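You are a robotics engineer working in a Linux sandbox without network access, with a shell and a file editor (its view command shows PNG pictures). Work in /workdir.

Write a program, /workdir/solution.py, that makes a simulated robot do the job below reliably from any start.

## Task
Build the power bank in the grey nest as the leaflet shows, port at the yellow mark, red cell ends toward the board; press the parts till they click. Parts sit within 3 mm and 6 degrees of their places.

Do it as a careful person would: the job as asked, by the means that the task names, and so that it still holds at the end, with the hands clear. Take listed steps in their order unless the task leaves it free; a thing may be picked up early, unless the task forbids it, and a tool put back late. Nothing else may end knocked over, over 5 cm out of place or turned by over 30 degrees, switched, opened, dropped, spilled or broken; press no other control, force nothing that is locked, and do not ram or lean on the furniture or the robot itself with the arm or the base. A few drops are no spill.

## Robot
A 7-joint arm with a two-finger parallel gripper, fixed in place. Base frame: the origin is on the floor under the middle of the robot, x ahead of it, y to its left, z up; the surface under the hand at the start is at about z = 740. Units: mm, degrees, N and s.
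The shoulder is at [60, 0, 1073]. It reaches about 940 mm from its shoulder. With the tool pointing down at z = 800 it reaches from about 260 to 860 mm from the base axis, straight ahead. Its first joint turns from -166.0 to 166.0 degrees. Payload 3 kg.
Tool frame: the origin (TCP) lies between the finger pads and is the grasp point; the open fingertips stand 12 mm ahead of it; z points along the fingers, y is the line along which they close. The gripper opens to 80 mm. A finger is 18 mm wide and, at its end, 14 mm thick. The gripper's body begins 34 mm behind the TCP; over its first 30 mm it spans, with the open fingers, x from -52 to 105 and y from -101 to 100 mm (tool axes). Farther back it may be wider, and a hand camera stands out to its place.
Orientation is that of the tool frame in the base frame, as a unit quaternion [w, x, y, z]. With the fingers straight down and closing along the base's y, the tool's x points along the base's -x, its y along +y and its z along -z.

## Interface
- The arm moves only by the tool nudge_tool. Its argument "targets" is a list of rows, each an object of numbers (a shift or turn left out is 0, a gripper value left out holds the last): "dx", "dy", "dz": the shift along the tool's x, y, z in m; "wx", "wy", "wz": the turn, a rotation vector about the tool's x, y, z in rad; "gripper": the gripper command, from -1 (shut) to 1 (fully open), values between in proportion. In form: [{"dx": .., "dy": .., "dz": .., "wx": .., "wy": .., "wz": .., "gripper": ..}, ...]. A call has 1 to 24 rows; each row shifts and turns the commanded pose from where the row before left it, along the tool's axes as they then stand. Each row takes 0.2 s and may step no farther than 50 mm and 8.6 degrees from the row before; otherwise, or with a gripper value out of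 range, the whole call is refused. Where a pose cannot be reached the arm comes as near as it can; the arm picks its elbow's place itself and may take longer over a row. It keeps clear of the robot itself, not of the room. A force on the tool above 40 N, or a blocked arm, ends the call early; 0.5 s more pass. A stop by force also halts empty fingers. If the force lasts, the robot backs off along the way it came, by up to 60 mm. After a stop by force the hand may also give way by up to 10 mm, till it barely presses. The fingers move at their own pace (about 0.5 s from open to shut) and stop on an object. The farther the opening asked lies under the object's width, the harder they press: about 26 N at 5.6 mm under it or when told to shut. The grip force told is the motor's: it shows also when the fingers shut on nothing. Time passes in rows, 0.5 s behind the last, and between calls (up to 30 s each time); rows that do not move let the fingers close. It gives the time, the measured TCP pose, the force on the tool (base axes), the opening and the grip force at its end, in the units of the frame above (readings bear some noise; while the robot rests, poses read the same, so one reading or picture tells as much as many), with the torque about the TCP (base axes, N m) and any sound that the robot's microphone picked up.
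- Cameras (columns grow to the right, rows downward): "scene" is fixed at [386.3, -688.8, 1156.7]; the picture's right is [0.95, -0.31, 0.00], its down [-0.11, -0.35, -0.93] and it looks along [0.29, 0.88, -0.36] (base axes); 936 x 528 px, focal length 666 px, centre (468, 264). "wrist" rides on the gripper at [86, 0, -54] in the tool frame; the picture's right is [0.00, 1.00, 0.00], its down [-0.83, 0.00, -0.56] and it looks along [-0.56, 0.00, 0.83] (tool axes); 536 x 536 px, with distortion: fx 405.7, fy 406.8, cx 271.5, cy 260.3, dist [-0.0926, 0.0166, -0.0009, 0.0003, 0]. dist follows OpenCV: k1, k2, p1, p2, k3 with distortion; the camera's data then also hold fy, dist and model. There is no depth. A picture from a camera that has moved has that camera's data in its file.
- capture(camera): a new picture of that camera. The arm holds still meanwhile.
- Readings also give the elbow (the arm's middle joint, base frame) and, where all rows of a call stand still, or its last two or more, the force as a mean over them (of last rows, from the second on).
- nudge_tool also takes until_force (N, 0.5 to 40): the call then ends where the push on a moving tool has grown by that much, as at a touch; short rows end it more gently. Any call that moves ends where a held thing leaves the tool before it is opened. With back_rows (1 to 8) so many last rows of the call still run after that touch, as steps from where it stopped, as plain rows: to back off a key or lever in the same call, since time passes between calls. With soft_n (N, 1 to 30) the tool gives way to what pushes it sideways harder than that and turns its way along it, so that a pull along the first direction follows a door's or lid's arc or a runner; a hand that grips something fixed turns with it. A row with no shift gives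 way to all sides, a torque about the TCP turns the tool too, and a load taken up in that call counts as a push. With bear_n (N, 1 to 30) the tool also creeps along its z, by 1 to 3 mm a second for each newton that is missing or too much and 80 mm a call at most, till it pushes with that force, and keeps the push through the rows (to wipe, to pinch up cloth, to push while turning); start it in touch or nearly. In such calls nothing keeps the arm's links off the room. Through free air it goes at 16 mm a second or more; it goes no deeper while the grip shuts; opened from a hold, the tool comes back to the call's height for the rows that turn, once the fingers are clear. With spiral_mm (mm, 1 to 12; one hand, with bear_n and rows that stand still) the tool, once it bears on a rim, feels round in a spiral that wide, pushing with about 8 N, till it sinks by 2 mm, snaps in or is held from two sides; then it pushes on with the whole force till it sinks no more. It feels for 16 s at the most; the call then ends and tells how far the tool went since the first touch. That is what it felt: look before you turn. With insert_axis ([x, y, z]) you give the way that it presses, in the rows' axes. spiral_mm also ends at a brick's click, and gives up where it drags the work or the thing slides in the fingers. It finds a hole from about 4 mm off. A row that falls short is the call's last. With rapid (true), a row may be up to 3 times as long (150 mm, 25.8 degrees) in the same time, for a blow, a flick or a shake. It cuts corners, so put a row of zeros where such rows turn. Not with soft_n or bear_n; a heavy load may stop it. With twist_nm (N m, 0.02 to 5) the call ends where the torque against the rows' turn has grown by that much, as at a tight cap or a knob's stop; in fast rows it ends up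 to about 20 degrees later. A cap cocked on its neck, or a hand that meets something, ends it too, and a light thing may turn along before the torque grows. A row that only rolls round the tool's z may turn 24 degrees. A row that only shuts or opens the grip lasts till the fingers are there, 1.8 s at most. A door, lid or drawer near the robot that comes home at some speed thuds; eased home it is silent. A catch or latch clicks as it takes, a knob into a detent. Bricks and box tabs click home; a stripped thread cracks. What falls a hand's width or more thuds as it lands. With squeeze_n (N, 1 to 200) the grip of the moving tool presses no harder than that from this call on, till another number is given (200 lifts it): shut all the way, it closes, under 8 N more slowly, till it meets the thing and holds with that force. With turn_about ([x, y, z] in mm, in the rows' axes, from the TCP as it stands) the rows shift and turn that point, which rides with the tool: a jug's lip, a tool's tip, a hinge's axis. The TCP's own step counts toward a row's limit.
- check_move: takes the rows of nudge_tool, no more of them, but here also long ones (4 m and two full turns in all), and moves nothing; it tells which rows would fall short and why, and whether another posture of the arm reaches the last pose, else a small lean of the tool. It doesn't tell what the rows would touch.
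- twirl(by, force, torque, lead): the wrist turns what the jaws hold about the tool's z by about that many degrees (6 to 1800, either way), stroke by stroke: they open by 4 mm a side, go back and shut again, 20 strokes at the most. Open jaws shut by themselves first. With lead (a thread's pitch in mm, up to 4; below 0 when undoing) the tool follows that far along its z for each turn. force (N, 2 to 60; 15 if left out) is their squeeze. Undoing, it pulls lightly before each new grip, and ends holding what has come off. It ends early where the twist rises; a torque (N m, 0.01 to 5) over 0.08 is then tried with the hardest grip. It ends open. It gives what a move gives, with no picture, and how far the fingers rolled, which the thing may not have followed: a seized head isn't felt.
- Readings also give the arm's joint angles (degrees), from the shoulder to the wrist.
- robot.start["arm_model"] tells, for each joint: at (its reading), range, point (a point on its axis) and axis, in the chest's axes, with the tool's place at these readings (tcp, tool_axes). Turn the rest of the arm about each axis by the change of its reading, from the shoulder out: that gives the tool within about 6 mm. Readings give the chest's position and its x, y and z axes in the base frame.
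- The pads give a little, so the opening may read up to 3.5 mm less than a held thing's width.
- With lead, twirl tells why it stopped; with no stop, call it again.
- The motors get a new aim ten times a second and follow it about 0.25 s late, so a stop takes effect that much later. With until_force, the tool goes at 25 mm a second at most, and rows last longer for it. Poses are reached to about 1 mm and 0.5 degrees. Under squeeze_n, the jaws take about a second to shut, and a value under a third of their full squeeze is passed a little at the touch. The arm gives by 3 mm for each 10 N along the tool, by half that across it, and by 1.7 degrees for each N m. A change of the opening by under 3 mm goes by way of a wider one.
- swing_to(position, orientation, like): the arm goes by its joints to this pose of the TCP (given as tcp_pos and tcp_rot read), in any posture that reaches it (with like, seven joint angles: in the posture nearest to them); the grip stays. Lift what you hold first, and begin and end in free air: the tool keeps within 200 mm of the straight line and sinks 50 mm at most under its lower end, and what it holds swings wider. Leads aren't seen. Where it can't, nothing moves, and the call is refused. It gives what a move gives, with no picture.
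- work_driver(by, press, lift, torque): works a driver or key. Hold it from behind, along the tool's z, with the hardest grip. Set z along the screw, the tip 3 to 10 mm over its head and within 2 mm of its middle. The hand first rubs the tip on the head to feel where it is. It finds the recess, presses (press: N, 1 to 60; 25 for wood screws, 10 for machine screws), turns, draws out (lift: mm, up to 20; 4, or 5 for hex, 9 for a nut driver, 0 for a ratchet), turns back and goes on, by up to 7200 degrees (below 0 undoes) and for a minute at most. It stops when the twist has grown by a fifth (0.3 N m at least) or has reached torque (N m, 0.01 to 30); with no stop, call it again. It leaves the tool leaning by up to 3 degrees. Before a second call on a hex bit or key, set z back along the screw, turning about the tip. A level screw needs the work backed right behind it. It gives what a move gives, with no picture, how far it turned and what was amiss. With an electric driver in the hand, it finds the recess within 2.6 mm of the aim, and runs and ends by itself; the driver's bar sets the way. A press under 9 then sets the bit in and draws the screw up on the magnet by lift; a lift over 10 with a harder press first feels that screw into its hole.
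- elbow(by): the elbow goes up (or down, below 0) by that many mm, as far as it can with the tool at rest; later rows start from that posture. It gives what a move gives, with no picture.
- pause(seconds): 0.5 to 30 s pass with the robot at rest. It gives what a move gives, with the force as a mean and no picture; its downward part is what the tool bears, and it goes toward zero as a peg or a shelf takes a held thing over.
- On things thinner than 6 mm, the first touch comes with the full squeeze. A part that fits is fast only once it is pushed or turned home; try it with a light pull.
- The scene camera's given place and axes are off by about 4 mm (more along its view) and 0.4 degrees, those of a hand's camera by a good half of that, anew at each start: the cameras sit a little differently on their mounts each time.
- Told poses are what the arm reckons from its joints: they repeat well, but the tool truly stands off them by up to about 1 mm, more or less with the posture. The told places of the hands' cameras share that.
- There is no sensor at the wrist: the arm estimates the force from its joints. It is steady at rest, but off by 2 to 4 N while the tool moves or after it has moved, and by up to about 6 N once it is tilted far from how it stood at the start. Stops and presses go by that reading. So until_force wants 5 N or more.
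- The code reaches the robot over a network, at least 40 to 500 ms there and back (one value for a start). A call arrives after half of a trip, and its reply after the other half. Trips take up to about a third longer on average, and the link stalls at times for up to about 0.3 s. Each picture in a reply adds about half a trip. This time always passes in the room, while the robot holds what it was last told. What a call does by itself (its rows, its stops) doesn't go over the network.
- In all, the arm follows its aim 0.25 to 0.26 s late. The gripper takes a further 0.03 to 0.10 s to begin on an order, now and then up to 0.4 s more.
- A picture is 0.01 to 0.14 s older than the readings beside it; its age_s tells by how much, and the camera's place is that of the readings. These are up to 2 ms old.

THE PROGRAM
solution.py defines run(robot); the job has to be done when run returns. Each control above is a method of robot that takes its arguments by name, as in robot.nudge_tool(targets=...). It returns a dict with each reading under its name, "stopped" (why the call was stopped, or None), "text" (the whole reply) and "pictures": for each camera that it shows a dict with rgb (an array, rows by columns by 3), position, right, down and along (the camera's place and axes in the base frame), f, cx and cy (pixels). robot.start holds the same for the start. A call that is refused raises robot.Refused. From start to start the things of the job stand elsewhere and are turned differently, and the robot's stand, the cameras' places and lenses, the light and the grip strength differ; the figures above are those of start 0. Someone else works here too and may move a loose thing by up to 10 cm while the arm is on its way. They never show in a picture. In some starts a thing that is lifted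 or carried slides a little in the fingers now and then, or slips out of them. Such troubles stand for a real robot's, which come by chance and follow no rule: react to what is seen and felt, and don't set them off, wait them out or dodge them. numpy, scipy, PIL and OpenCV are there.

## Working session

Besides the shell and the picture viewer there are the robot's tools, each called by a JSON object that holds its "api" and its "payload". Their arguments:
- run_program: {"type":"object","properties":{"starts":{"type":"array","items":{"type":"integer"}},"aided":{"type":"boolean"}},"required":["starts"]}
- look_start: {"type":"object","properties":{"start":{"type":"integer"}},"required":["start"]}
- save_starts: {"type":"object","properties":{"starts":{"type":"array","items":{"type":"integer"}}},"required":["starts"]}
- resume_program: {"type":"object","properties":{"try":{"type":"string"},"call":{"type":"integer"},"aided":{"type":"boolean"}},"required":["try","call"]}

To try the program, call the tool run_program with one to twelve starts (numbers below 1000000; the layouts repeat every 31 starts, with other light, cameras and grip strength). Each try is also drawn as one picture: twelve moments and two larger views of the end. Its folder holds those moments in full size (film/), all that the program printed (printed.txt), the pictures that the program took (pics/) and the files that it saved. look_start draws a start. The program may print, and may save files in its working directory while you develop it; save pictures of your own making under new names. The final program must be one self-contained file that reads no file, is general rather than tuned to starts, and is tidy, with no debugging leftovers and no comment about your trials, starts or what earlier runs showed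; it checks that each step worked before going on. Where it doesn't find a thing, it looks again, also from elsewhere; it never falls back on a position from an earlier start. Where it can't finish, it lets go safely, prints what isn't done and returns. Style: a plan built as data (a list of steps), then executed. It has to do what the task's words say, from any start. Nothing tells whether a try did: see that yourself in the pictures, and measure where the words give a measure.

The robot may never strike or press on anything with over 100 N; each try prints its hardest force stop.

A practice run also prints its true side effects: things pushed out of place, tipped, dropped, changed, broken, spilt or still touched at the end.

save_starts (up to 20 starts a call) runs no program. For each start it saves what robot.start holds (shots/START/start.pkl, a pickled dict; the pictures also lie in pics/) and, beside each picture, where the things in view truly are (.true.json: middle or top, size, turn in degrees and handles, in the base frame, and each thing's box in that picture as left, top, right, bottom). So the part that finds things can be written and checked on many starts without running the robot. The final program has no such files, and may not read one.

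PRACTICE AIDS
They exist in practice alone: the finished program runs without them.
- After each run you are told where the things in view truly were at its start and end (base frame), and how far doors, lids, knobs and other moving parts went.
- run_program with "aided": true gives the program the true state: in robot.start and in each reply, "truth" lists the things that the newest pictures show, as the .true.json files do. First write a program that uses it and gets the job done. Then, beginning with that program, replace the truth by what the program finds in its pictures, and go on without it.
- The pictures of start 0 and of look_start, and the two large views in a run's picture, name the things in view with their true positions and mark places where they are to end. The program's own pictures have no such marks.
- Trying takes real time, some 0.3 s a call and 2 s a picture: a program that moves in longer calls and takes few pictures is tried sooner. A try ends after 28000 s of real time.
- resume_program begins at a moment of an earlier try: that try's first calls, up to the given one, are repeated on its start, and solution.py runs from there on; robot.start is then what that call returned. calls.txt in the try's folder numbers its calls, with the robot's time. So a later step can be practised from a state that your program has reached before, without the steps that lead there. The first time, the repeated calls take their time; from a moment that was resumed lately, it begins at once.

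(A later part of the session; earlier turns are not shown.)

View /workdir/dev/a.png

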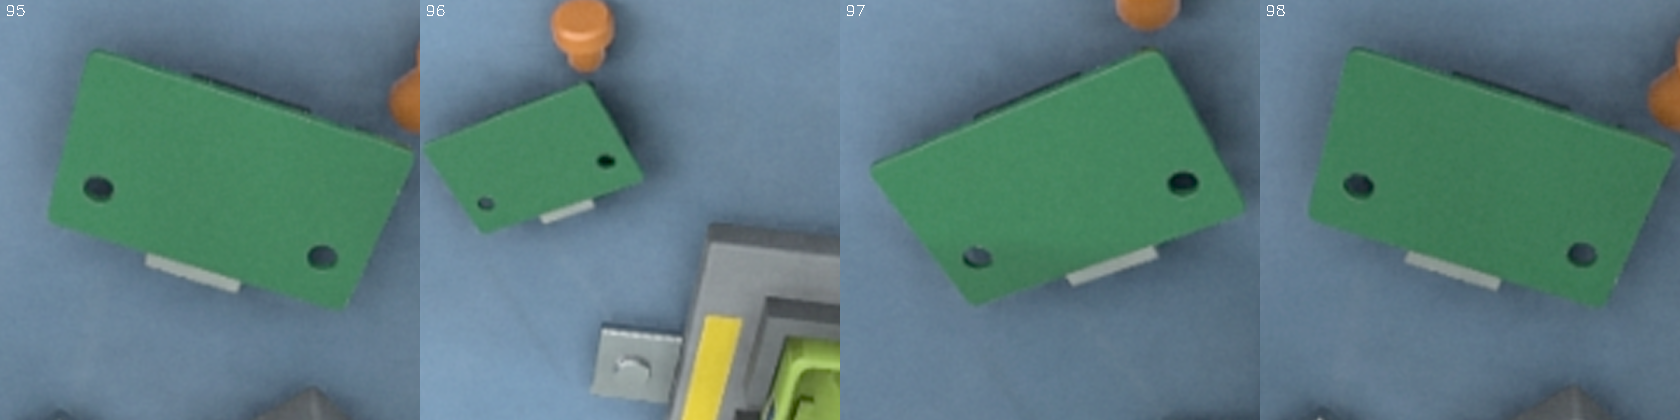

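```bash
cd /workdir/dev; ls; wc -l p*.py; cat build.sh inj.sh; cat p1_geom.py p2_parts.py
```

```text
_inj.py
a.png
a1.png
a18.png
b.png
ba.py
base.py
build.sh
chain.py
ed.py
exp1.py
exp2.py
exp_base.py
f_drop.py
inj.sh
insp.py
lay.py
m_scene_0.png
m_scene_1.png
m_scene_2.png
m_wrist_0.png
m_wrist_1.png
models_dev.py
mont.py
o18
off.py
old2
ov.py
p1_geom.py
p2_parts.py
p3_view.py
p4_find.py
p5_arm.py
p6_bench.py
p7_job.py
p9_dev.py
show.py
sol.py
summ.py
t1.py
t2.py
util.py
x.py
  161 p1_geom.py
  200 p2_parts.py
  146 p3_view.py
  260 p4_find.py
  113 p5_arm.py
  270 p6_bench.py
  356 p7_job.py
   73 p9_dev.py
 1579 total
#!/bin/bash
cd /workdir/dev
cat p1_geom.py p2_parts.py p3_view.py p4_find.py p5_arm.py p6_bench.py p7_job.py > sol.py
cp sol.py ../solution.py
if [ "$1" != "final" ]; then
cat p9_dev.py >> ../solution.py
[ -n "$1" ] && cat "$1" >> ../solution.py
fi
python3 -c "import ast;ast.parse(open('../solution.py').read())"
#!/bin/bash
# inj.sh hookfile 'python settings'
cd /workdir/dev; (echo; echo "$2"; cat $1) > _inj.py; ./build.sh _inj.py
"""Builds the power bank in the nest.

The wrist camera finds the nest and the parts by fitting edge models to its pictures. Each step of PLAN picks a
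part, measures it in the hand, lowers it into its seat, looks at it there and presses it home. A part that has
been moved, has slipped or sits wrongly is looked for and taken again.
"""
from contextlib import suppress
from dataclasses import dataclass, replace
from itertools import islice, product

import cv2
import numpy as np
from scipy.spatial import ConvexHull
from scipy.spatial.transform import Rotation

# ---------------------------------------------------------------- poses (4 x 4, mm and degrees)

X, Y, Z = np.eye(3)
LEVEL = np.eye(4)


def pose(position=(0, 0, 0), rotation=None):
    T = np.eye(4)
    T[:3, 3] = position
    if rotation is not None:
        T[:3, :3] = rotation
    return T


def shift(x=0.0, y=0.0, z=0.0):
    return pose((x, y, z))


def raised(T, height):
    return shift(z=height) @ T


def turn(axis, degrees):
    return pose(rotation=Rotation.from_rotvec(np.radians(degrees) * np.asarray(axis, float)).as_matrix())


def inv(T):
    return pose(-T[:3, :3].T @ T[:3, 3], T[:3, :3].T)


def apply(T, points):
    return np.asarray(points, float) @ T[:3, :3].T + T[:3, 3]


def lowest(T, points):
    return apply(T, points)[:, 2].min()


def twist(vector):
    """The pose of six numbers: a shift and a rotation vector."""
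    return pose(vector[:3], Rotation.from_rotvec(np.radians(vector[3:])).as_matrix())


def untwist(T):
    return np.r_[T[:3, 3], np.degrees(Rotation.from_matrix(T[:3, :3]).as_rotvec())]


def heading(T):
    return np.degrees(np.arctan2(T[1, 0], T[0, 0]))


def wrap(degrees):
    return (degrees + 180) % 360 - 180


def unit(v):
    return v / (np.linalg.norm(v, axis=-1, keepdims=True) + 1e-12)


# ---------------------------------------------------------------- shapes made of convex bodies

def layer(x0, x1, y0, y1, z, radius=0.0, steps=3):
    """Corners of a level rectangle, rounded by radius."""
    points = []
    for k, (x, y) in enumerate([(x1 - radius, y1 - radius), (x0 + radius, y1 - radius),
                                (x0 + radius, y0 + radius), (x1 - radius, y0 + radius)]):
        for a in np.pi / 2 * (k + np.linspace(0, 1, steps + 1 if radius else 1)):
            points.append((x + radius * np.cos(a), y + radius * np.sin(a), z))
    return np.array(points)


def box(x0, x1, y0, y1, z0, z1, radius=0.0):
    return np.vstack([layer(x0, x1, y0, y1, z, radius) for z in (z0, z1)])


def lathe(x, y, profile, sides=20):
    """Corners of an upright round body; profile lists (radius, z)."""
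    a = np.arange(sides) * 2 * np.pi / sides
    return np.vstack([np.c_[x + r * np.cos(a), y + r * np.sin(a), np.full(sides, z)] for r, z in profile])


class Convex:
    def __init__(self, corners, colour):
        hull = ConvexHull(corners)
        self.corners, self.colour = corners, np.array(colour, float)
        _, first = np.unique(hull.equations.round(5), axis=0, return_index=True)
        self.planes = hull.equations[first]
        self.edges = [np.delete(face, k) for i, face in enumerate(hull.simplices)
                      for k, j in enumerate(hull.neighbors[i])
                      if i < j and hull.equations[i, :3] @ hull.equations[j, :3] < 0.99999]
        self.centre = (corners.min(0) + corners.max(0)) / 2
        self.radius = np.linalg.norm(corners - self.centre, axis=1).max()

    def span(self, origin, rays):
        """Where rays enter and leave the body."""
        slope = rays @ self.planes[:, :3].T
        t = -(self.planes[:, :3] @ origin + self.planes[:, 3]) / np.where(slope == 0, 1e-12, slope)
        return np.where(slope < 0, t, -1e9).max(1), np.where(slope < 0, 1e9, t).min(1)


class Shape:
    """Convex bodies, each given as (corners, colour, pocket, ...) with pockets as (corners, colour)."""

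    def __init__(self, bodies):
        self.bodies = [(Convex(*b[:2]), [Convex(*p) for p in b[2:]]) for b in bodies]
        pieces = [c for body, pockets in self.bodies for c in (body, *pockets)]
        starts = np.cumsum([0] + [len(c.corners) for c in pieces])
        self.corners = np.vstack([c.corners for c in pieces])
        self.edges = np.vstack([np.array(c.edges) + s for c, s in zip(pieces, starts)])
        self.low, self.high = self.corners.min(0), self.corners.max(0)
        self.centre = (self.low + self.high) / 2

    def trace(self, origin, rays):
        """Depth and colour of what rays meet first."""
        depth, colour = np.full(len(rays), np.inf), np.zeros_like(rays)
        directions = unit(rays)
        for body, pockets in self.bodies:
            offset = body.centre - origin
            i = np.flatnonzero(offset @ offset - (directions @ offset) ** 2 < body.radius ** 2)
            if not len(i):
                continue
            t, out = body.span(origin, rays[i])
            c = np.tile(body.colour, (len(i), 1))
            for pocket in pockets:
                t0, t1 = pocket.span(origin, rays[i])
                through = (t0 < t + 1e-3) & (t < t1)
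                t[through], c[through] = t1[through] + 1e-3, pocket.colour
            hit = (t < out) & (t > 0) & (t < depth[i])
            depth[i[hit]], colour[i[hit]] = t[hit], c[hit]
        return depth, colour

    def edge_points(self, spacing):
        """Points along all edges, as pairs of corner numbers and the share of the way between them."""
        length = np.linalg.norm(np.diff(self.corners[self.edges], axis=1)[:, 0], axis=1)
        ends = np.cumsum(length)
        at = np.arange(spacing / 2, ends[-1], spacing)
        k = np.searchsorted(ends, at)
        return self.edges[k], 1 - (ends[k] - at) / length[k]


def merged(scene):
    """One shape from several (shape, pose)."""
    return Shape([(apply(T, body.corners), body.colour, *[(apply(T, p.corners), p.colour) for p in pockets])
                  for shape, T in scene for body, pockets in shape.bodies])


# ---------------------------------------------------------------- what the things look like
# Each has z = 0 at its foot (the cell at its axis) and x toward its port end or red end.

GREEN, DARK_GREEN, BOARD_GREEN, MIRROR = (98, 122, 45), (30, 36, 20), (32, 78, 48), (45, 70, 55)
BLACK, VOID, GREY, STEEL, WHITE = (40, 40, 40), (5, 5, 5), (90, 90, 90), (135, 137, 135), (175, 175, 165)
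YELLOW, RED, PURPLE, ORANGE, BLUE = (175, 140, 35), (135, 42, 38), (72, 52, 120), (155, 85, 42), (75, 130, 180)


def both_sides(corners):
    return [corners, corners * [1, -1, 1]]


def along_x(profile, sides):
    return apply(turn(Y, 90), lathe(0, 0, profile, sides))


def shell_body(*levels):
    return np.vstack([layer(inset - 59.9, 59.9 - inset, inset - 26.4, 26.4 - inset, z, 3.9 - inset / 2)
                      for z, inset in levels])


BRACKETS = [half * [s, 1, 1] for s in (1, -1)
            for arm in (box(38.6, 67.7, 27.1, 34.2, 8, 17.4), box(60.6, 67.7, 5.1, 34.2, 8, 17.4))
            for half in both_sides(arm)]
NEST = Shape([(box(-83.6, 83.6, -47.7, 47.7, 0, 9.2), GREY), (box(72, 81.1, -26.1, 26.1, 8, 9.25), YELLOW),
              (box(-105.3, 105.3, -11.5, 11.5, 0, 3.4), GREY), *[(b, GREY) for b in BRACKETS]])
DIVIDERS = [np.vstack([box(20.2, 23.3, -22, 22, 2, 15), layer(21.5, 23.3, -22, 22, 17.7)]),
            np.vstack([box(-54, -50.3, -22, 22, 2, 15), layer(-54, -51.6, -22, 22, 17.7)])]
RIB = box(-40, 10, -1.4, 1.4, 2, 13.1)
LOWER = Shape([(shell_body((0, 1.6), (1.6, 0), (13.2, 0), (13.85, 0.65)), GREEN,
                (box(-57.6, 57.6, -24, 24, 2.95, 13.85, 2), GREEN)),
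               (RIB, GREEN), *[(d, BLACK) for d in DIVIDERS],
               *[(b, colour) for mark, colour in [(box(4.75, 16.6, 5.25, 19.35, 2, 3), RED),
                                                  (box(6.7, 14.7, 11.3, 13.3, 2, 3.05), WHITE),
                                                  (box(9.7, 11.7, 8.3, 16.3, 2, 3.05), WHITE),
                                                  (box(-44.7, -36.9, 11.4, 13.2, 2, 3), BLACK)]
                 for b in both_sides(mark)]])
CELL = Shape([(along_x([(9.6, -34.7), (10.4, -33.9), (10.4, 22.2)], 32), PURPLE),
              (along_x([(10.4, 22.2), (10.4, 33.7), (9.6, 34.5)], 32), RED),
              (along_x([(8.1, -34.75), (8.1, -34)], 16), (100, 105, 108))])
BOARD = Shape([(box(-15.5, 12.3, -21.9, 21.9, 0, 1.2, 1), BOARD_GREEN,
                *[(hole, BOARD_GREEN) for hole in both_sides(lathe(4.4, 16, [(2.15, -0.01), (2.15, 1.2)], 12))]),
               (box(1.5, 15.75, -6.95, 6.95, 1.2, 8.95), MIRROR), (box(1.5, 15.75, -6.95, 6.95, 8.95, 9.05), STEEL),
               (box(-12.05, -3.1, -8.4, 8.4, 1.2, 9.3), BLACK, (box(-9.3, -5.8, -5.3, 5.3, 3, 9.3), VOID)),
               (box(-11.5, -5.6, -19.5, -13.5, 1.2, 4.4), MIRROR), (box(-11.5, -5.6, -19.5, -13.5, 4.4, 4.5), STEEL),
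               (lathe(-8.55, -16.5, [(1.55, 4.5), (1.55, 12.15)], 8), BLACK),
               (box(-12.9, -5.2, 12.05, 19.75, 1.2, 5.5), (60, 60, 62))])
DISPLAY = Shape([(box(-8.05, 8.05, -10.05, 10.05, 6, 13.8), (115, 117, 111)),
                 (box(-8.05, 8.05, -10.05, 10.05, 13.8, 13.9), WHITE), (box(-6.5, 6.5, -8, 8, 13, 13.95), BLACK),
                 *[(box(-4, 4, y - 1.25, y + 1.25, 13, 14), BLUE) for y in (-5.3, -1.77, 1.77, 5.3)],
                 (box(-1.27, 1.27, -5, 5, 0, 6), (60, 55, 25))])
UPPER = Shape([(shell_body((4.8, 0), (17.2, 0), (18.4, 1.2)), GREEN,
                (box(25.85, 39.45, -8.33, 8.33, 4, 18.4), DARK_GREEN),
                (lathe(31.7, -16.55, [(4.15, 4), (4.15, 18.4)]), DARK_GREEN))])
BUTTON = Shape([(lathe(0, 0, [(6.5, 8.5), (6.5, 12.7), (5.8, 13.4)], 24), ORANGE),
                (lathe(0, 0, [(3.73, 0), (3.73, 8.5)], 16), ORANGE)])


def solid(*bodies):
    return [Convex(corners, GREY) for corners in bodies]


@dataclass
class Grip:
    """The pads close along axis on a width, centred on point; the fingertips go bite past it."""
    axis: np.ndarray
    width: float
    point: tuple
    bite: float
    cost: float = 0.0
    fitting: bool = True


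@dataclass(eq=False)
class Kind:
    """A kind of part."""
    name: str
    colour: str
    patch: tuple                    # range of the area that shows its colour, in square mm
    shape: Shape
    solids: list                    # what the fingers must keep off
    grips: list
    gap: float                      # how far above its seat it is already guided
    tumble: float                   # how far it may be tilted after a fall
    symmetries: tuple = (LEVEL,)
    rests: tuple = (LEVEL,)         # how it can lie on the table, the handiest first
    round_about: int = -1           # number of the axis about which it is round

    def __post_init__(self):
        self.corners = np.vstack([body.corners for body in self.solids])
        self.rests = [raised(R, -lowest(R, self.corners)) for R in self.rests]
        self.size = np.linalg.norm(self.shape.high - self.shape.low)


KINDS = {kind.name: kind for kind in [
    Kind("lower shell", "green", (900, 14000), LOWER,
         solid(box(-60, 60, -26.5, 26.5, 0, 3), *both_sides(box(-60, 60, 24, 26.5, 0, 14)),
               box(57.5, 60, -26.5, 26.5, 0, 14), box(-60, -57.5, -26.5, 26.5, 0, 14), RIB, *DIVIDERS,
               *both_sides(lathe(44.4, 16, [(1.8, 3), (1.8, 12.8)], 6))),
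         [Grip(Y, 53, (x, 0, 9), 5, abs(x) / 3, abs(x) < 20) for x in (0, -15, 15, -32, 32)], gap=1.0, tumble=28),
    Kind("upper shell", "green", (900, 14000), UPPER, solid(box(-60, 60, -26.5, 26.5, 0, 18.4)),
         [Grip(Y, 53, (x, 0, 12), 5, abs(x) / 3, abs(x) < 20) for x in (0, -15, 15, -32, 32)], gap=1.0, tumble=28),
    Kind("cell", "purple", (250, 3500), CELL, solid(along_x([(10.5, -35), (10.5, 35)], 16)),
         [Grip(X, 70, (0, 0, 0), 0), Grip(X, 70, (0, 0, 0), -4, 30),
          *[Grip(Y, 21, (x, 0, 0), bite, 40 + abs(x) - 3 * bite, False) for x in (0, -18, 18) for bite in (5, 2)]],
         gap=7.0, tumble=40, symmetries=[turn(X, a) for a in range(0, 360, 3)], round_about=0),
    Kind("board", "dark green", (120, 2500), BOARD,
         solid(box(-15.5, 12.3, -22, 22, 0, 1.4), box(1.5, 15.8, -7, 7, 0, 9.2), box(-12, -3.1, -8.4, 8.4, 0, 9.3),
               box(-11.5, -5.6, -19.5, -13.5, 0, 4.5), box(-10.2, -7, -18.1, -14.9, 0, 12.2),
               box(-13, -5.2, 12, 19.8, 0, 5.5)),
         [Grip(Y, 14, (7.2, 0, 6.5), 2.0), Grip(X, 27.8, (1.9, 0, 6), 3.0, 30, False),
          Grip(Y, 44, (-1, 0, 0.7), 2.5, 40, False)], gap=5.0, tumble=55),
    Kind("display", "light blue", (50, 900), DISPLAY, solid(box(-8, 8, -10, 10, 6, 14), box(-1.3, 1.3, -5, 5, 0, 6)),
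         [Grip(Y, 20, (0, 0, 11), 2), Grip(X, 16, (0, 0, 11), 2, 20, False),
          Grip(Y, 20, (0, 0, 9), 2, 25, False), Grip(X, 16, (0, 0, 9), 2, 25, False)],
         gap=3.0, tumble=180, symmetries=(LEVEL, turn(Z, 180)),
         rests=(LEVEL, turn(Y, 42), turn(X, 50), turn(Y, 90), turn(X, 90), turn(X, 180))),
    Kind("button", "orange", (40, 600), BUTTON,
         solid(lathe(0, 0, [(6.5, 8.5), (6.5, 13.5)], 12), lathe(0, 0, [(3.8, 0), (3.8, 8.5)], 8)),
         [Grip(turn(Z, a)[:3, 1], *grip) for a in range(0, 180, 15)
          for grip in [(13, (0, 0, 11), 1.8), (7.5, (0, 0, 3), 1.8, 30, False)]],
         gap=4.0, tumble=180, symmetries=[turn(Z, a) for a in range(0, 360, 15)],
         rests=(LEVEL, turn(Y, 72), turn(Y, 90), turn(Y, 180)), round_about=2),
]}

# ---------------------------------------------------------------- the plan


@dataclass
class Step:
    """Put a part into a free one of seats (in the lower shell's frame) and press it home.

    presses lists (point of the part, mm of overtravel); later ones are made only if the earlier did not do it.
    """
    label: str
    kind: Kind
    seats: list
    presses: list
    proud: float = 0.0      # how high the part stands before it is pressed
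    clicks: bool = True


SHELL_IN_NEST = shift(z=9.6)
CELL_SEATS = [shift(-15.05, y, 13.3) for y in (12.4, -12.4)]
CELL_PRESSES = [((0, 0, 10.5), 12), ((-15, 0, 10.5), 16), ((15, 0, 10.5), 16)]
PLAN = [
    Step("lower shell into the nest", KINDS["lower shell"], [LEVEL],
         [((-15, 0, 13.1), 7), ((-5, 0, 13.1), 12)], clicks=False),
    Step("first cell", KINDS["cell"], CELL_SEATS, CELL_PRESSES, proud=6.7),
    Step("second cell", KINDS["cell"], CELL_SEATS, CELL_PRESSES, proud=6.7),
    Step("circuit board", KINDS["board"], [shift(40.1, 0, 6)], [((6, 0, 9.1), 9), ((6, 0, 9.1), 14)], clicks=False),
    Step("display module", KINDS["display"], [shift(32.55, 0, 9.3)], [((1, 0, 14), 11), ((1, 0, 14), 16)], proud=3.0),
    Step("upper shell", KINDS["upper shell"], [shift(0, 0, 9.9)],
         [((0, 0, 18.4), 13), ((0, 0, 18.4), 17), ((-30, 0, 18.4), 17), ((12, 0, 18.4), 17)], proud=1.0),
    Step("push button", KINDS["button"], [shift(31.7, -16.55, 19.7)], [((0, 0, 13.4), 11), ((0, 0, 13.4), 16)], proud=1.0),
]

# ---------------------------------------------------------------- the hand (tool frame)

DOWN = pose(rotation=np.diag([-1.0, 1, -1]))
MOUNT = shift(85.7, 0, -54.9) @ turn(Y, -34.2) @ turn(Z, 90)
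TIP = 12.0
RELEASE = 3.2   # how much wider than a part the fingers open inside the build


def surface(corners, spacing):
    """Points all over a body given by two layers of four corners."""
    sides = corners[1] - corners[0], corners[3] - corners[0], corners[4] - corners[0]
    u, v, w = np.meshgrid(*[np.linspace(0, 1, int(np.linalg.norm(s) / spacing) + 2) for s in sides])
    outer = (u % 1 == 0) | (v % 1 == 0) | (w % 1 == 0)
    u, v, w = u[outer, None], v[outer, None], w[outer, None]
    low, high = [(c[0] * (1 - u) + c[1] * u) * (1 - v) + (c[3] * (1 - u) + c[2] * u) * v
                 for c in (corners[:4], corners[4:])]
    return low * (1 - w) + high * w


FINGER_SHANK = np.vstack([layer(-9, 9, 8, 15.5, -5), layer(-10.5, 10.5, 10, 28, -25)])
FINGER_POINTS = np.vstack([surface(box(-9, 9, 0, 14.8, -5, TIP), 2.5), surface(FINGER_SHANK, 6),
                           surface(box(-10.5, 10.5, 0, 28, -36, -25), 8)])
BODY_POINTS = np.vstack([surface(np.vstack([layer(-22, 22, -101, 101, -34), layer(-32, 32, -101, 101, -120)]), 16),
                         surface(box(-52, -25, -50, 50, -105, -56), 16),
                         apply(MOUNT, surface(box(-14, 14, -14, 14, -28, 3), 12)),
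                         surface(box(-75, 75, -75, 75, -270, -125), 50)])
FINGER = Shape([(b, (58, 58, 58)) for b in (box(-9, 9, -0.1, 8.3, -5.6, 11.3), box(-9, 9, 8.3, 15.5, -5.6, 11.3),
                                            FINGER_SHANK, box(-11, 11, 13, 30, -45, -22))])


def hand_points(opening):
    return np.vstack([*both_sides(FINGER_POINTS + Y * opening / 2), BODY_POINTS])


def swung(in_hand, degrees):
    """A held part's pose in the tool after a swing about the line between the pads."""
    return shift(z=7) @ turn(Y, degrees) @ shift(z=-7) @ in_hand


def fingers(tool, opening):
    return [(FINGER, tool @ side @ shift(y=opening / 2)) for side in (np.eye(4), turn(Z, 180))]
```

```bash
cd /workdir/dev; cat p3_view.py p4_find.py
```

```text
# ---------------------------------------------------------------- pictures

TABLE_Z = 740.0
TABLE_COLOUR = np.array([65.0, 88.0, 108.0])
CHROMA = np.eye(3) - 0.8 / 3


def sample(image, pixels):
    p = pixels.astype(np.float32)
    return cv2.remap(image, p[..., 0], p[..., 1], cv2.INTER_LINEAR, borderMode=cv2.BORDER_REPLICATE)


def tone(colours):
    level = colours.mean(-1, keepdims=True) + 15
    return np.concatenate([(colours + 15) / level, 0.35 * np.log(level)], axis=-1)


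def unlikeness(a, b):
    return np.minimum(np.linalg.norm(tone(a) - tone(b), axis=-1), 0.45)


class View:
    """A picture without lens distortion, balanced so that the table has its usual colour."""

    def __init__(self, picture):
        rgb = picture["rgb"]
        self.f = picture["f"]
        self.size = np.array(rgb.shape[1::-1]) + 40
        self.middle = self.size / 2
        lens = np.array([[self.f, 0, picture["cx"]], [0, picture.get("fy", self.f), picture["cy"]], [0, 0, 1]])
        ideal = np.array([[self.f, 0, self.middle[0]], [0, self.f, self.middle[1]], [0, 0, 1]])
        u, v = cv2.initUndistortRectifyMap(lens, np.array(picture.get("dist", np.zeros(5))), None, ideal,
                                           tuple(map(int, self.size)), cv2.CV_32FC1)
        self.valid = (u > 1) & (v > 1) & (u < rgb.shape[1] - 2) & (v < rgb.shape[0] - 2)
        self.valid[[0, -1]] = self.valid[:, [0, -1]] = False
        image = cv2.remap(rgb.astype(np.float32), u, v, cv2.INTER_CUBIC, borderMode=cv2.BORDER_REPLICATE)
        r, g, b = cv2.blur(image, (5, 5))[::4, ::4].reshape(-1, 3).T
        table = (b > 1.25 * r) & (g > 1.12 * r) & (b > 1.03 * g) & (b > 35)
        if table.sum() > 300:
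            image *= (TABLE_COLOUR / [np.median(c[table]) for c in (r, g, b)]).astype(np.float32)
        self.image = cv2.GaussianBlur(np.maximum(image, 0), (0, 0), 0.6)
        axes = Rotation.from_matrix(np.c_[picture["right"], picture["down"], picture["along"]]).as_matrix()
        self.told = pose(picture["position"], axes)
        self.camera = self.told
        self.hand = []
        self.surprise = unlikeness(self.image, TABLE_COLOUR).astype(np.float32)

    def project(self, points):
        p = apply(inv(self.camera), points)
        return self.f * p[..., :2] / np.maximum(p[..., 2:], 1e-3) + self.middle

    def rays(self, pixels):
        return np.c_[(pixels - self.middle) / self.f, np.ones(len(pixels))] @ self.camera[:3, :3].T

    def on_level(self, pixels, z):
        rays = self.rays(np.atleast_2d(pixels))
        return self.camera[:3, 3] + rays * ((z - self.camera[2, 3]) / np.minimum(rays[:, 2:], -1e-3))

    def inside(self, pixels):
        p = np.clip(np.round(pixels), 0, self.size - 1).astype(int)
        return self.valid[p[..., 1], p[..., 0]]

    def covered(self, scene, rim):
        """Mask of the pixels that the (shape, pose) in scene take up, widened by rim pixels."""
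        mask = np.zeros(self.valid.shape, np.uint8)
        for shape, T in scene:
            for body, _ in shape.bodies:
                corners = apply(T, body.corners)
                corners = corners[apply(inv(self.camera), corners)[:, 2] > 10]
                if len(corners) > 2:
                    cv2.fillConvexPoly(mask, cv2.convexHull(self.project(corners).astype(np.int32)), 1)
        return cv2.dilate(mask, np.ones((rim, rim), np.uint8)) > 0

    def render(self, scene, pixels):
        """Depth, expected colour and number of the (shape, pose) in scene seen at pixels; the hand comes last."""
        rays = self.rays(pixels)
        depth, owner = np.full(len(rays), 1e6), np.full(len(rays), -1)
        colour = np.tile(TABLE_COLOUR, (len(rays), 1))
        for k, (shape, T) in enumerate(list(scene) + self.hand):
            d, c = shape.trace(apply(inv(T), self.camera[:3, 3]), rays @ T[:3, :3])
            hit = d < depth
            depth[hit], colour[hit], owner[hit] = d[hit], c[hit], k
        return depth, colour, owner

    def expect(self, scene):
        """Notes how unlike the known scene each pixel is."""
        grid = np.stack(np.meshgrid(*[np.arange(0.5, n, 2) for n in self.size]), -1)
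        colour = self.render(scene, grid.reshape(-1, 2))[1].reshape(*grid.shape[:2], 3)
        backdrop = cv2.resize(colour, tuple(map(int, self.size)), interpolation=cv2.INTER_LINEAR)
        self.surprise = unlikeness(self.image, backdrop).astype(np.float32)


class Outline:
    """The edges of a shape that stand out in a view, with the step in colour expected across each."""

    def __init__(self, view, shape, T, others=(), clearance=2.0):
        distance = np.linalg.norm(apply(T, shape.centre) - view.camera[:3, 3])
        pairs, share = shape.edge_points(2.5 * distance / view.f)
        a, b = shape.corners[pairs[:, 0]], shape.corners[pairs[:, 1]]
        points = a + share[:, None] * (b - a)
        world = apply(T, points)
        pixels = view.project(world)
        along = view.project(apply(T, points + 0.05 * unit(b - a))) - pixels
        normals = unit(along)[:, ::-1] * [1, -1]
        depth = apply(inv(view.camera), world)[:, 2]
        i = np.flatnonzero(view.inside(pixels) & (depth > 20))
        scene = [(shape, T), *others]

        def sides(offset):
            both = np.vstack([pixels[i] - offset * normals[i], pixels[i] + offset * normals[i]])
            return [x.reshape(2, len(i), *x.shape[1:]) for x in view.render(scene, both)]

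        d, c, owner = sides(0.08)
        step = (c[1] - c[0]) @ CHROMA
        keep = ((np.abs(d - depth[i]) < 1.5) & (owner == 0)).any(0) & (np.linalg.norm(step, axis=1) > 7)
        i, c, step = i[keep], c[:, keep], step[keep]
        _, wide, _ = sides(clearance)
        keep = np.linalg.norm((wide - c) @ CHROMA, axis=2).max(0) < 0.5 * np.linalg.norm(step, axis=1)
        i = i[keep]
        self.view, self.step = view, step[keep]
        self.points, self.normals, self.pairs, self.share = points[i], normals[i], pairs[i], share[i]

    def search(self, T, reach):
        """Finds each edge within reach pixels of where the pose T puts it."""
        pixels = self.view.project(apply(T, self.points))
        offsets = np.arange(-reach - 1.5, reach + 1.51, 0.5)
        across = pixels[:, None] + offsets[None, :, None] * self.normals[:, None]
        side = self.normals[:, None, ::-1] * [1, -1]
        profile = sum(sample(self.view.image, across + k * side) for k in (-1, 0, 1)) / 3
        change = (profile[:, 4:] - profile[:, :-4]) @ CHROMA
        size = np.linalg.norm(self.step, axis=1)
        slope = np.einsum("nkc,nc->nk", change, self.step / size[:, None])
        likeness = slope / (np.linalg.norm(change, axis=2) + 1e-6)
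        mid = slope[:, 1:-1]
        peak = (mid >= slope[:, :-2]) & (mid > slope[:, 2:]) & (likeness[:, 1:-1] > 0.6)
        strength = np.minimum(mid / size[:, None], 0.6)
        merit = np.where(peak, strength * (1 - 0.5 * (offsets[3:-3] / reach) ** 2), 0)
        n, k = np.arange(len(pixels)), merit.argmax(1)
        left, top, right = slope[n, k], slope[n, k + 1], slope[n, k + 2]
        found = offsets[k + 3] + 0.25 * np.clip((right - left) / (2 * top - left - right + 1e-6), -1, 1)
        self.targets = pixels + found[:, None] * self.normals
        seen = (merit[n, k] > 0.1) & (top > 2.5) & self.view.inside(self.targets)
        self.weights = seen * np.clip(top / 15, 0.3, 1)

    def errors(self, T):
        return ((self.view.project(apply(T, self.points)) - self.targets) * self.normals).sum(1)


def robust(errors, scale):
    return 1 / (1 + (errors / scale) ** 2)


def solve(errors_of, weights, spread, x, scale):
    """A few robust Gauss-Newton steps; spread says how far each unknown is expected to be from zero."""
    for _ in range(4):
        errors = errors_of(x)
        slopes = np.stack([errors_of(x + 0.01 * d) - errors for d in np.eye(len(x))], axis=1) / 0.01
        w = weights * robust(errors, scale)
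        x = x - np.linalg.solve(slopes.T @ (w[:, None] * slopes) + np.diag(spread ** -2.0),
                                slopes.T @ (w * errors) + x / spread ** 2)
    return x


def evidence(outlines):
    """Weights of the edge points; the errors of one view go together, so their sum is limited."""
    return np.concatenate([o.weights * min(8, 500 / max(o.weights.sum(), 1)) for o in outlines])


def agreement(outlines, T):
    """Share of the edges that lie where T puts them; it is low if those of any one direction do not."""
    shares = []
    for o in outlines:
        hits = o.normals[(o.weights > 0) & (np.abs(o.errors(T)) < 1)]
        shares.append(np.sqrt(np.linalg.det(hits.T @ hits + np.eye(2))
                              / np.linalg.det(o.normals.T @ o.normals + 3 * np.eye(2))))
    return np.average(shares, weights=[len(o.points) for o in outlines])


def fit(views, shape, T, spread, others=(), axes=LEVEL, reaches=(6, 3, 2), start=None):
    """Moves a shape from T till its edges lie on the pictures'; spread holds six freedoms along axes.

    Returns the pose and the share of the edges that agree with it.
    """
    pivot = pose(apply(T, shape.centre), axes[:3, :3])
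    rest = inv(pivot) @ T

    def moved(x):
        return pivot @ twist(x) @ rest

    x = np.zeros(6) if start is None else untwist(inv(pivot) @ start @ inv(rest))
    for reach in reaches:
        outlines = [o for o in (Outline(v, shape, moved(x), others) for v in views) if len(o.points)]
        if not outlines:
            return T, 0.0
        for o in outlines:
            o.search(moved(x), reach)
        x = solve(lambda x: np.concatenate([o.errors(moved(x)) for o in outlines]),
                  evidence(outlines), np.array(spread, float), x, reach / 4)
    return moved(x), agreement(outlines, moved(x))


def calibrate(views, nest):
    """Finds the nest and the camera's error on its mount from views all round the nest."""
    spread = np.array([20, 20, 0.7, 0.1, 0.1, 10, 3, 3, 6, 0.4, 0.4, 0.4])
    x = np.zeros(12)

    def settle(x):
        for view in views:
            view.camera = view.told @ twist(x[6:])
        return nest @ twist(x[:6])

    for reach in (20, 12, 7, 4, 3, 2):
        T = settle(x)
        outlines = [o for o in (Outline(v, NEST, T) for v in views) if len(o.points)]
        for o in outlines:
            o.search(T, reach)
        x = solve(lambda x: np.concatenate([o.errors(T) for T in [settle(x)] for o in outlines]),
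                  evidence(outlines), spread, x, reach / 4)
    return settle(x), twist(x[6:]), agreement(outlines, settle(x))


def match(view, shape, T, slack, others=()):
    """Slides the shape's picture by up to slack mm.

    Returns how much of the view it explains that the known scene does not, and where its centre then appears.
    """
    centre = apply(T, shape.centre)
    corners = view.project(apply(T, shape.corners))
    low, high = corners.min(0), corners.max(0)
    step = np.sqrt(np.prod(high - low) / 350)
    pixels = np.stack(np.meshgrid(*[np.arange(a + step / 2, b, step) for a, b in zip(low, high)]), -1).reshape(-1, 2)
    _, colour, owner = view.render([(shape, T), *others], pixels)
    own = (owner == 0) & view.inside(pixels)
    if own.sum() < 20:
        return -1.0, centre
    scale = view.f / np.linalg.norm(centre - view.camera[:3, 3])
    slides = scale * slack * np.stack(np.meshgrid(*[np.linspace(-1, 1, 13)] * 2), -1).reshape(-1, 2)
    slid = slides[:, None] + pixels[own]
    gain = (sample(view.surprise, slid) - unlikeness(sample(view.image, slid), colour[own])).sum(1)
    return gain.max() * (step / scale) ** 2, view.on_level(view.project(centre) + slides[gain.argmax()], centre[2])[0]


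def colour_mask(view, name):
    r, g, b = np.moveaxis(view.image + 4, -1, 0)
    mask = {
        "green": lambda: (b < 0.72 * g) & (r > 0.62 * g) & (r < 0.98 * g),
        "dark green": lambda: (r < 0.72 * g) & (b < 0.9 * g) & (b > r),
        "purple": lambda: (r > 1.04 * g) & (b > 1.3 * g),
        "orange": lambda: (g < 0.72 * r) & (g > 0.42 * r) & (b < 0.75 * g),
        "yellow": lambda: (g < 0.95 * r) & (g > 0.7 * r) & (b < 0.55 * g),
        "light blue": lambda: (g - cv2.medianBlur(np.clip(g, 0, 255).astype(np.uint8), 61) > 18) & (b > 0.85 * g),
        "white": lambda: (r > 85) & (b < 1.12 * r) & (b > 0.72 * r) & (g < 1.15 * r),
        "black": lambda: (g < 52) & (b < 1.25 * r) & (b > 0.85 * r) & (g < 1.2 * r),
        "table": lambda: (b > 1.25 * r) & (b > 1.08 * g) & (g > 1.1 * r),
    }[name]()
    return mask & view.valid & ~view.covered(view.hand, 9)


def blobs(view, name, z, smallest, largest, hidden=()):
    """Outlines, on the level z, of the patches of a colour whose area in square mm lies in a range."""
    mask = (colour_mask(view, name) & (cv2.erode(view.surprise, np.ones((3, 3))) > 0.14)
            & ~view.covered(hidden, 5)).astype(np.uint8)
    mask = cv2.morphologyEx(mask, cv2.MORPH_CLOSE, np.ones((5, 5), np.uint8))
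    found = []
    for contour in cv2.findContours(mask, cv2.RETR_EXTERNAL, cv2.CHAIN_APPROX_NONE)[0]:
        if cv2.contourArea(contour) > 8:
            outline = view.on_level(contour[:, 0].astype(float), z)[:, :2].astype(np.float32)
            if smallest < cv2.contourArea(outline) < largest and np.linalg.norm(outline.mean(0)) < 1150:
                found.append(outline)
    return found


def middle_of(outline):
    return np.array(cv2.minAreaRect(outline)[0])


def spots_of(view, kind, hidden):
    """Where the view shows a kind's colour that the known scene does not explain."""
    z = TABLE_Z + 10
    return [np.array([*middle_of(outline), z]) for outline in blobs(view, kind.colour, z, *kind.patch, hidden)]


def crossing(views, points):
    """Where the lines of sight through points come nearest to each other."""
    A = 0.005 * np.outer(Z, Z)
    b = A @ points[0]
    for view, point in zip(views, points):
        sight = unit(point - view.camera[:3, 3])
        across = np.eye(3) - np.outer(sight, sight)
        A, b = A + across, b + across @ point
    return np.linalg.solve(A, b)


def distinct(kind, attitudes, spacing):
    """A choice of the attitudes that differ by spacing degrees, as far as a part of this kind can tell."""
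    turns = Rotation.from_matrix(np.array(attitudes)[:, :3, :3])
    same = Rotation.from_matrix(np.array(kind.symmetries)[:, :3, :3])
    quaternions, free, chosen = turns.as_quat(), np.ones(len(attitudes), bool), []
    while free.any():
        k = free.argmax()
        chosen.append(attitudes[k])
        free &= np.abs(quaternions @ (turns[k] * same).as_quat().T).max(1) < np.cos(np.radians(spacing) / 2)
    return chosen


def lying(kind, rests):
    return distinct(kind, [turn(Z, yaw) @ rest for rest in rests for yaw in range(0, 360, 15)], 12)


def fallen(kind):
    turns = Rotation.random(20000, random_state=0).as_matrix()
    turns = turns[np.argsort(-turns[:, 2, 2])]
    return distinct(kind, [pose(rotation=R) for R in turns if R[2, 2] >= np.cos(np.radians(kind.tumble))],
                    9 + 480 / kind.size)


@dataclass(eq=False)
class Part:
    """A loose part; flat tells that it lies on the bare table."""
    kind: Kind
    pose: np.ndarray
    flat: bool = True
    agrees: float = 0.0     # share of its edges seen when it was found
    merit: float = 0.0

    @property
    def centre(self):
        return apply(self.pose, self.kind.shape.centre)


def fit_part(views, kind, T, spread, others, axes=LEVEL, **options):
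    """fit() for a part: a round one is kept from spinning about its own axis."""
    found, agrees = fit(views, kind.shape, T, spread, others, axes, **options)
    if kind.round_about >= 0:
        axis = np.eye(3)[kind.round_about]
        found = found @ turn(axis, -untwist(inv(T) @ found)[3:] @ axis)
    return found, agrees


def locate(views, kind, middle, attitudes, flat, others):
    """The part that best explains the views, of some attitudes near a middle point."""
    shape, tried = kind.shape, []
    for attitude in attitudes:
        centre = apply(attitude, shape.centre)
        T = pose([*middle[:2], TABLE_Z + centre[2] if flat else middle[2]] - centre) @ attitude
        gains, points = zip(*[match(view, shape, T, 4 + kind.size / 10) for view in views])
        found = np.mean(points, axis=0) if flat else crossing(views, points)
        tried.append((sum(gains), pose(found - apply(T, shape.centre)) @ T))
    tried.sort(key=lambda t: -t[0])
    spread = (10, 10, 0.6, 0.2, 0.2, 15) if flat else (10, 10, 10, 15, 15, 15)
    parts = [Part(kind, tried[0][1])]
    for gain, T in tried[:4 * len(views)]:
        if gain > 0.5 * tried[0][0]:
            T, agrees = fit_part(views, kind, T, spread, others, reaches=(8, 8, 5, 3, 2)[flat:])
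            merit = agrees * sum(match(view, shape, T, 0.3, others)[0] for view in views)
            parts.append(Part(kind, T, flat, agrees, merit))
    return max(parts, key=lambda part: part.merit)


def lookalikes(colour):
    return [kind for kind in KINDS.values() if kind.colour == colour]


def find_nest(views, hidden):
    best, most = None, 0.0
    for view in views:
        for outline in blobs(view, "yellow", TABLE_Z + 9, 200, 900, hidden):
            _, _, axes = np.linalg.svd(outline - outline.mean(0), full_matrices=False)
            for flip in (0, 180):
                T = (shift(*middle_of(outline), TABLE_Z) @ turn(Z, flip + np.degrees(np.arctan2(*axes[1, ::-1])))
                     @ shift(-76.5))
                T, agrees = fit([view], NEST, T, (10, 10, 3, 0.2, 0.2, 10), reaches=(12, 8, 5, 3, 2))
                merit = agrees * match(view, NEST, T, 0.3)[0]
                if agrees > 0.5 and merit > most:
                    best, most = T, merit
    return None if best is None else shift(*best[:2, 3], TABLE_Z) @ turn(Z, heading(best))


def find_leaflet(views):
    """The leaflet's stand as a list of one (shape, pose) or none, from where its white sheet meets the table."""
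    points = []
    for view in views:
        white = cv2.morphologyEx(colour_mask(view, "white").astype(np.uint8), cv2.MORPH_OPEN, np.ones((3, 3)))
        _, labels, stats, _ = cv2.connectedComponentsWithStats(white)
        sheet = (stats[labels, cv2.CC_STAT_AREA] > 1500) & (labels > 0)
        rows, columns = np.nonzero(sheet[6:] & ~sheet[5:-1] & colour_mask(view, "table")[:-6])
        points.append(view.on_level(np.c_[columns, rows + 5.5], TABLE_Z)[:, :2])
    points = np.vstack(points)
    points = points[np.linalg.norm(points, axis=1) < 1300]
    if len(points) < 60:
        return []
    best = np.zeros(len(points), bool)
    for a, b in points[np.random.default_rng(0).integers(len(points), size=(500, 2))]:
        near = np.abs((points - a) @ (unit(b - a)[::-1] * [1, -1])) < 3
        if np.linalg.norm(b - a) > 120 and near.sum() > best.sum():
            best = near
    if best.sum() < 60:
        return []
    centre = points[best].mean(0)
    away = np.linalg.svd(points[best] - centre, full_matrices=False)[2][1]
    T = shift(*centre, TABLE_Z) @ turn(Z, np.degrees(np.arctan2(*(away * np.sign(away @ centre))[::-1])))
    left, right = np.percentile((points[best] - centre) @ T[:2, 1], [0.5, 99.5])
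    left, right = min(left, right - 420), max(right, left + 420)
    return [(Shape([(np.vstack([layer(-6.5, 190, left, right, 0), layer(145, 150, left, right, 267)]), WHITE)]), T)]
```

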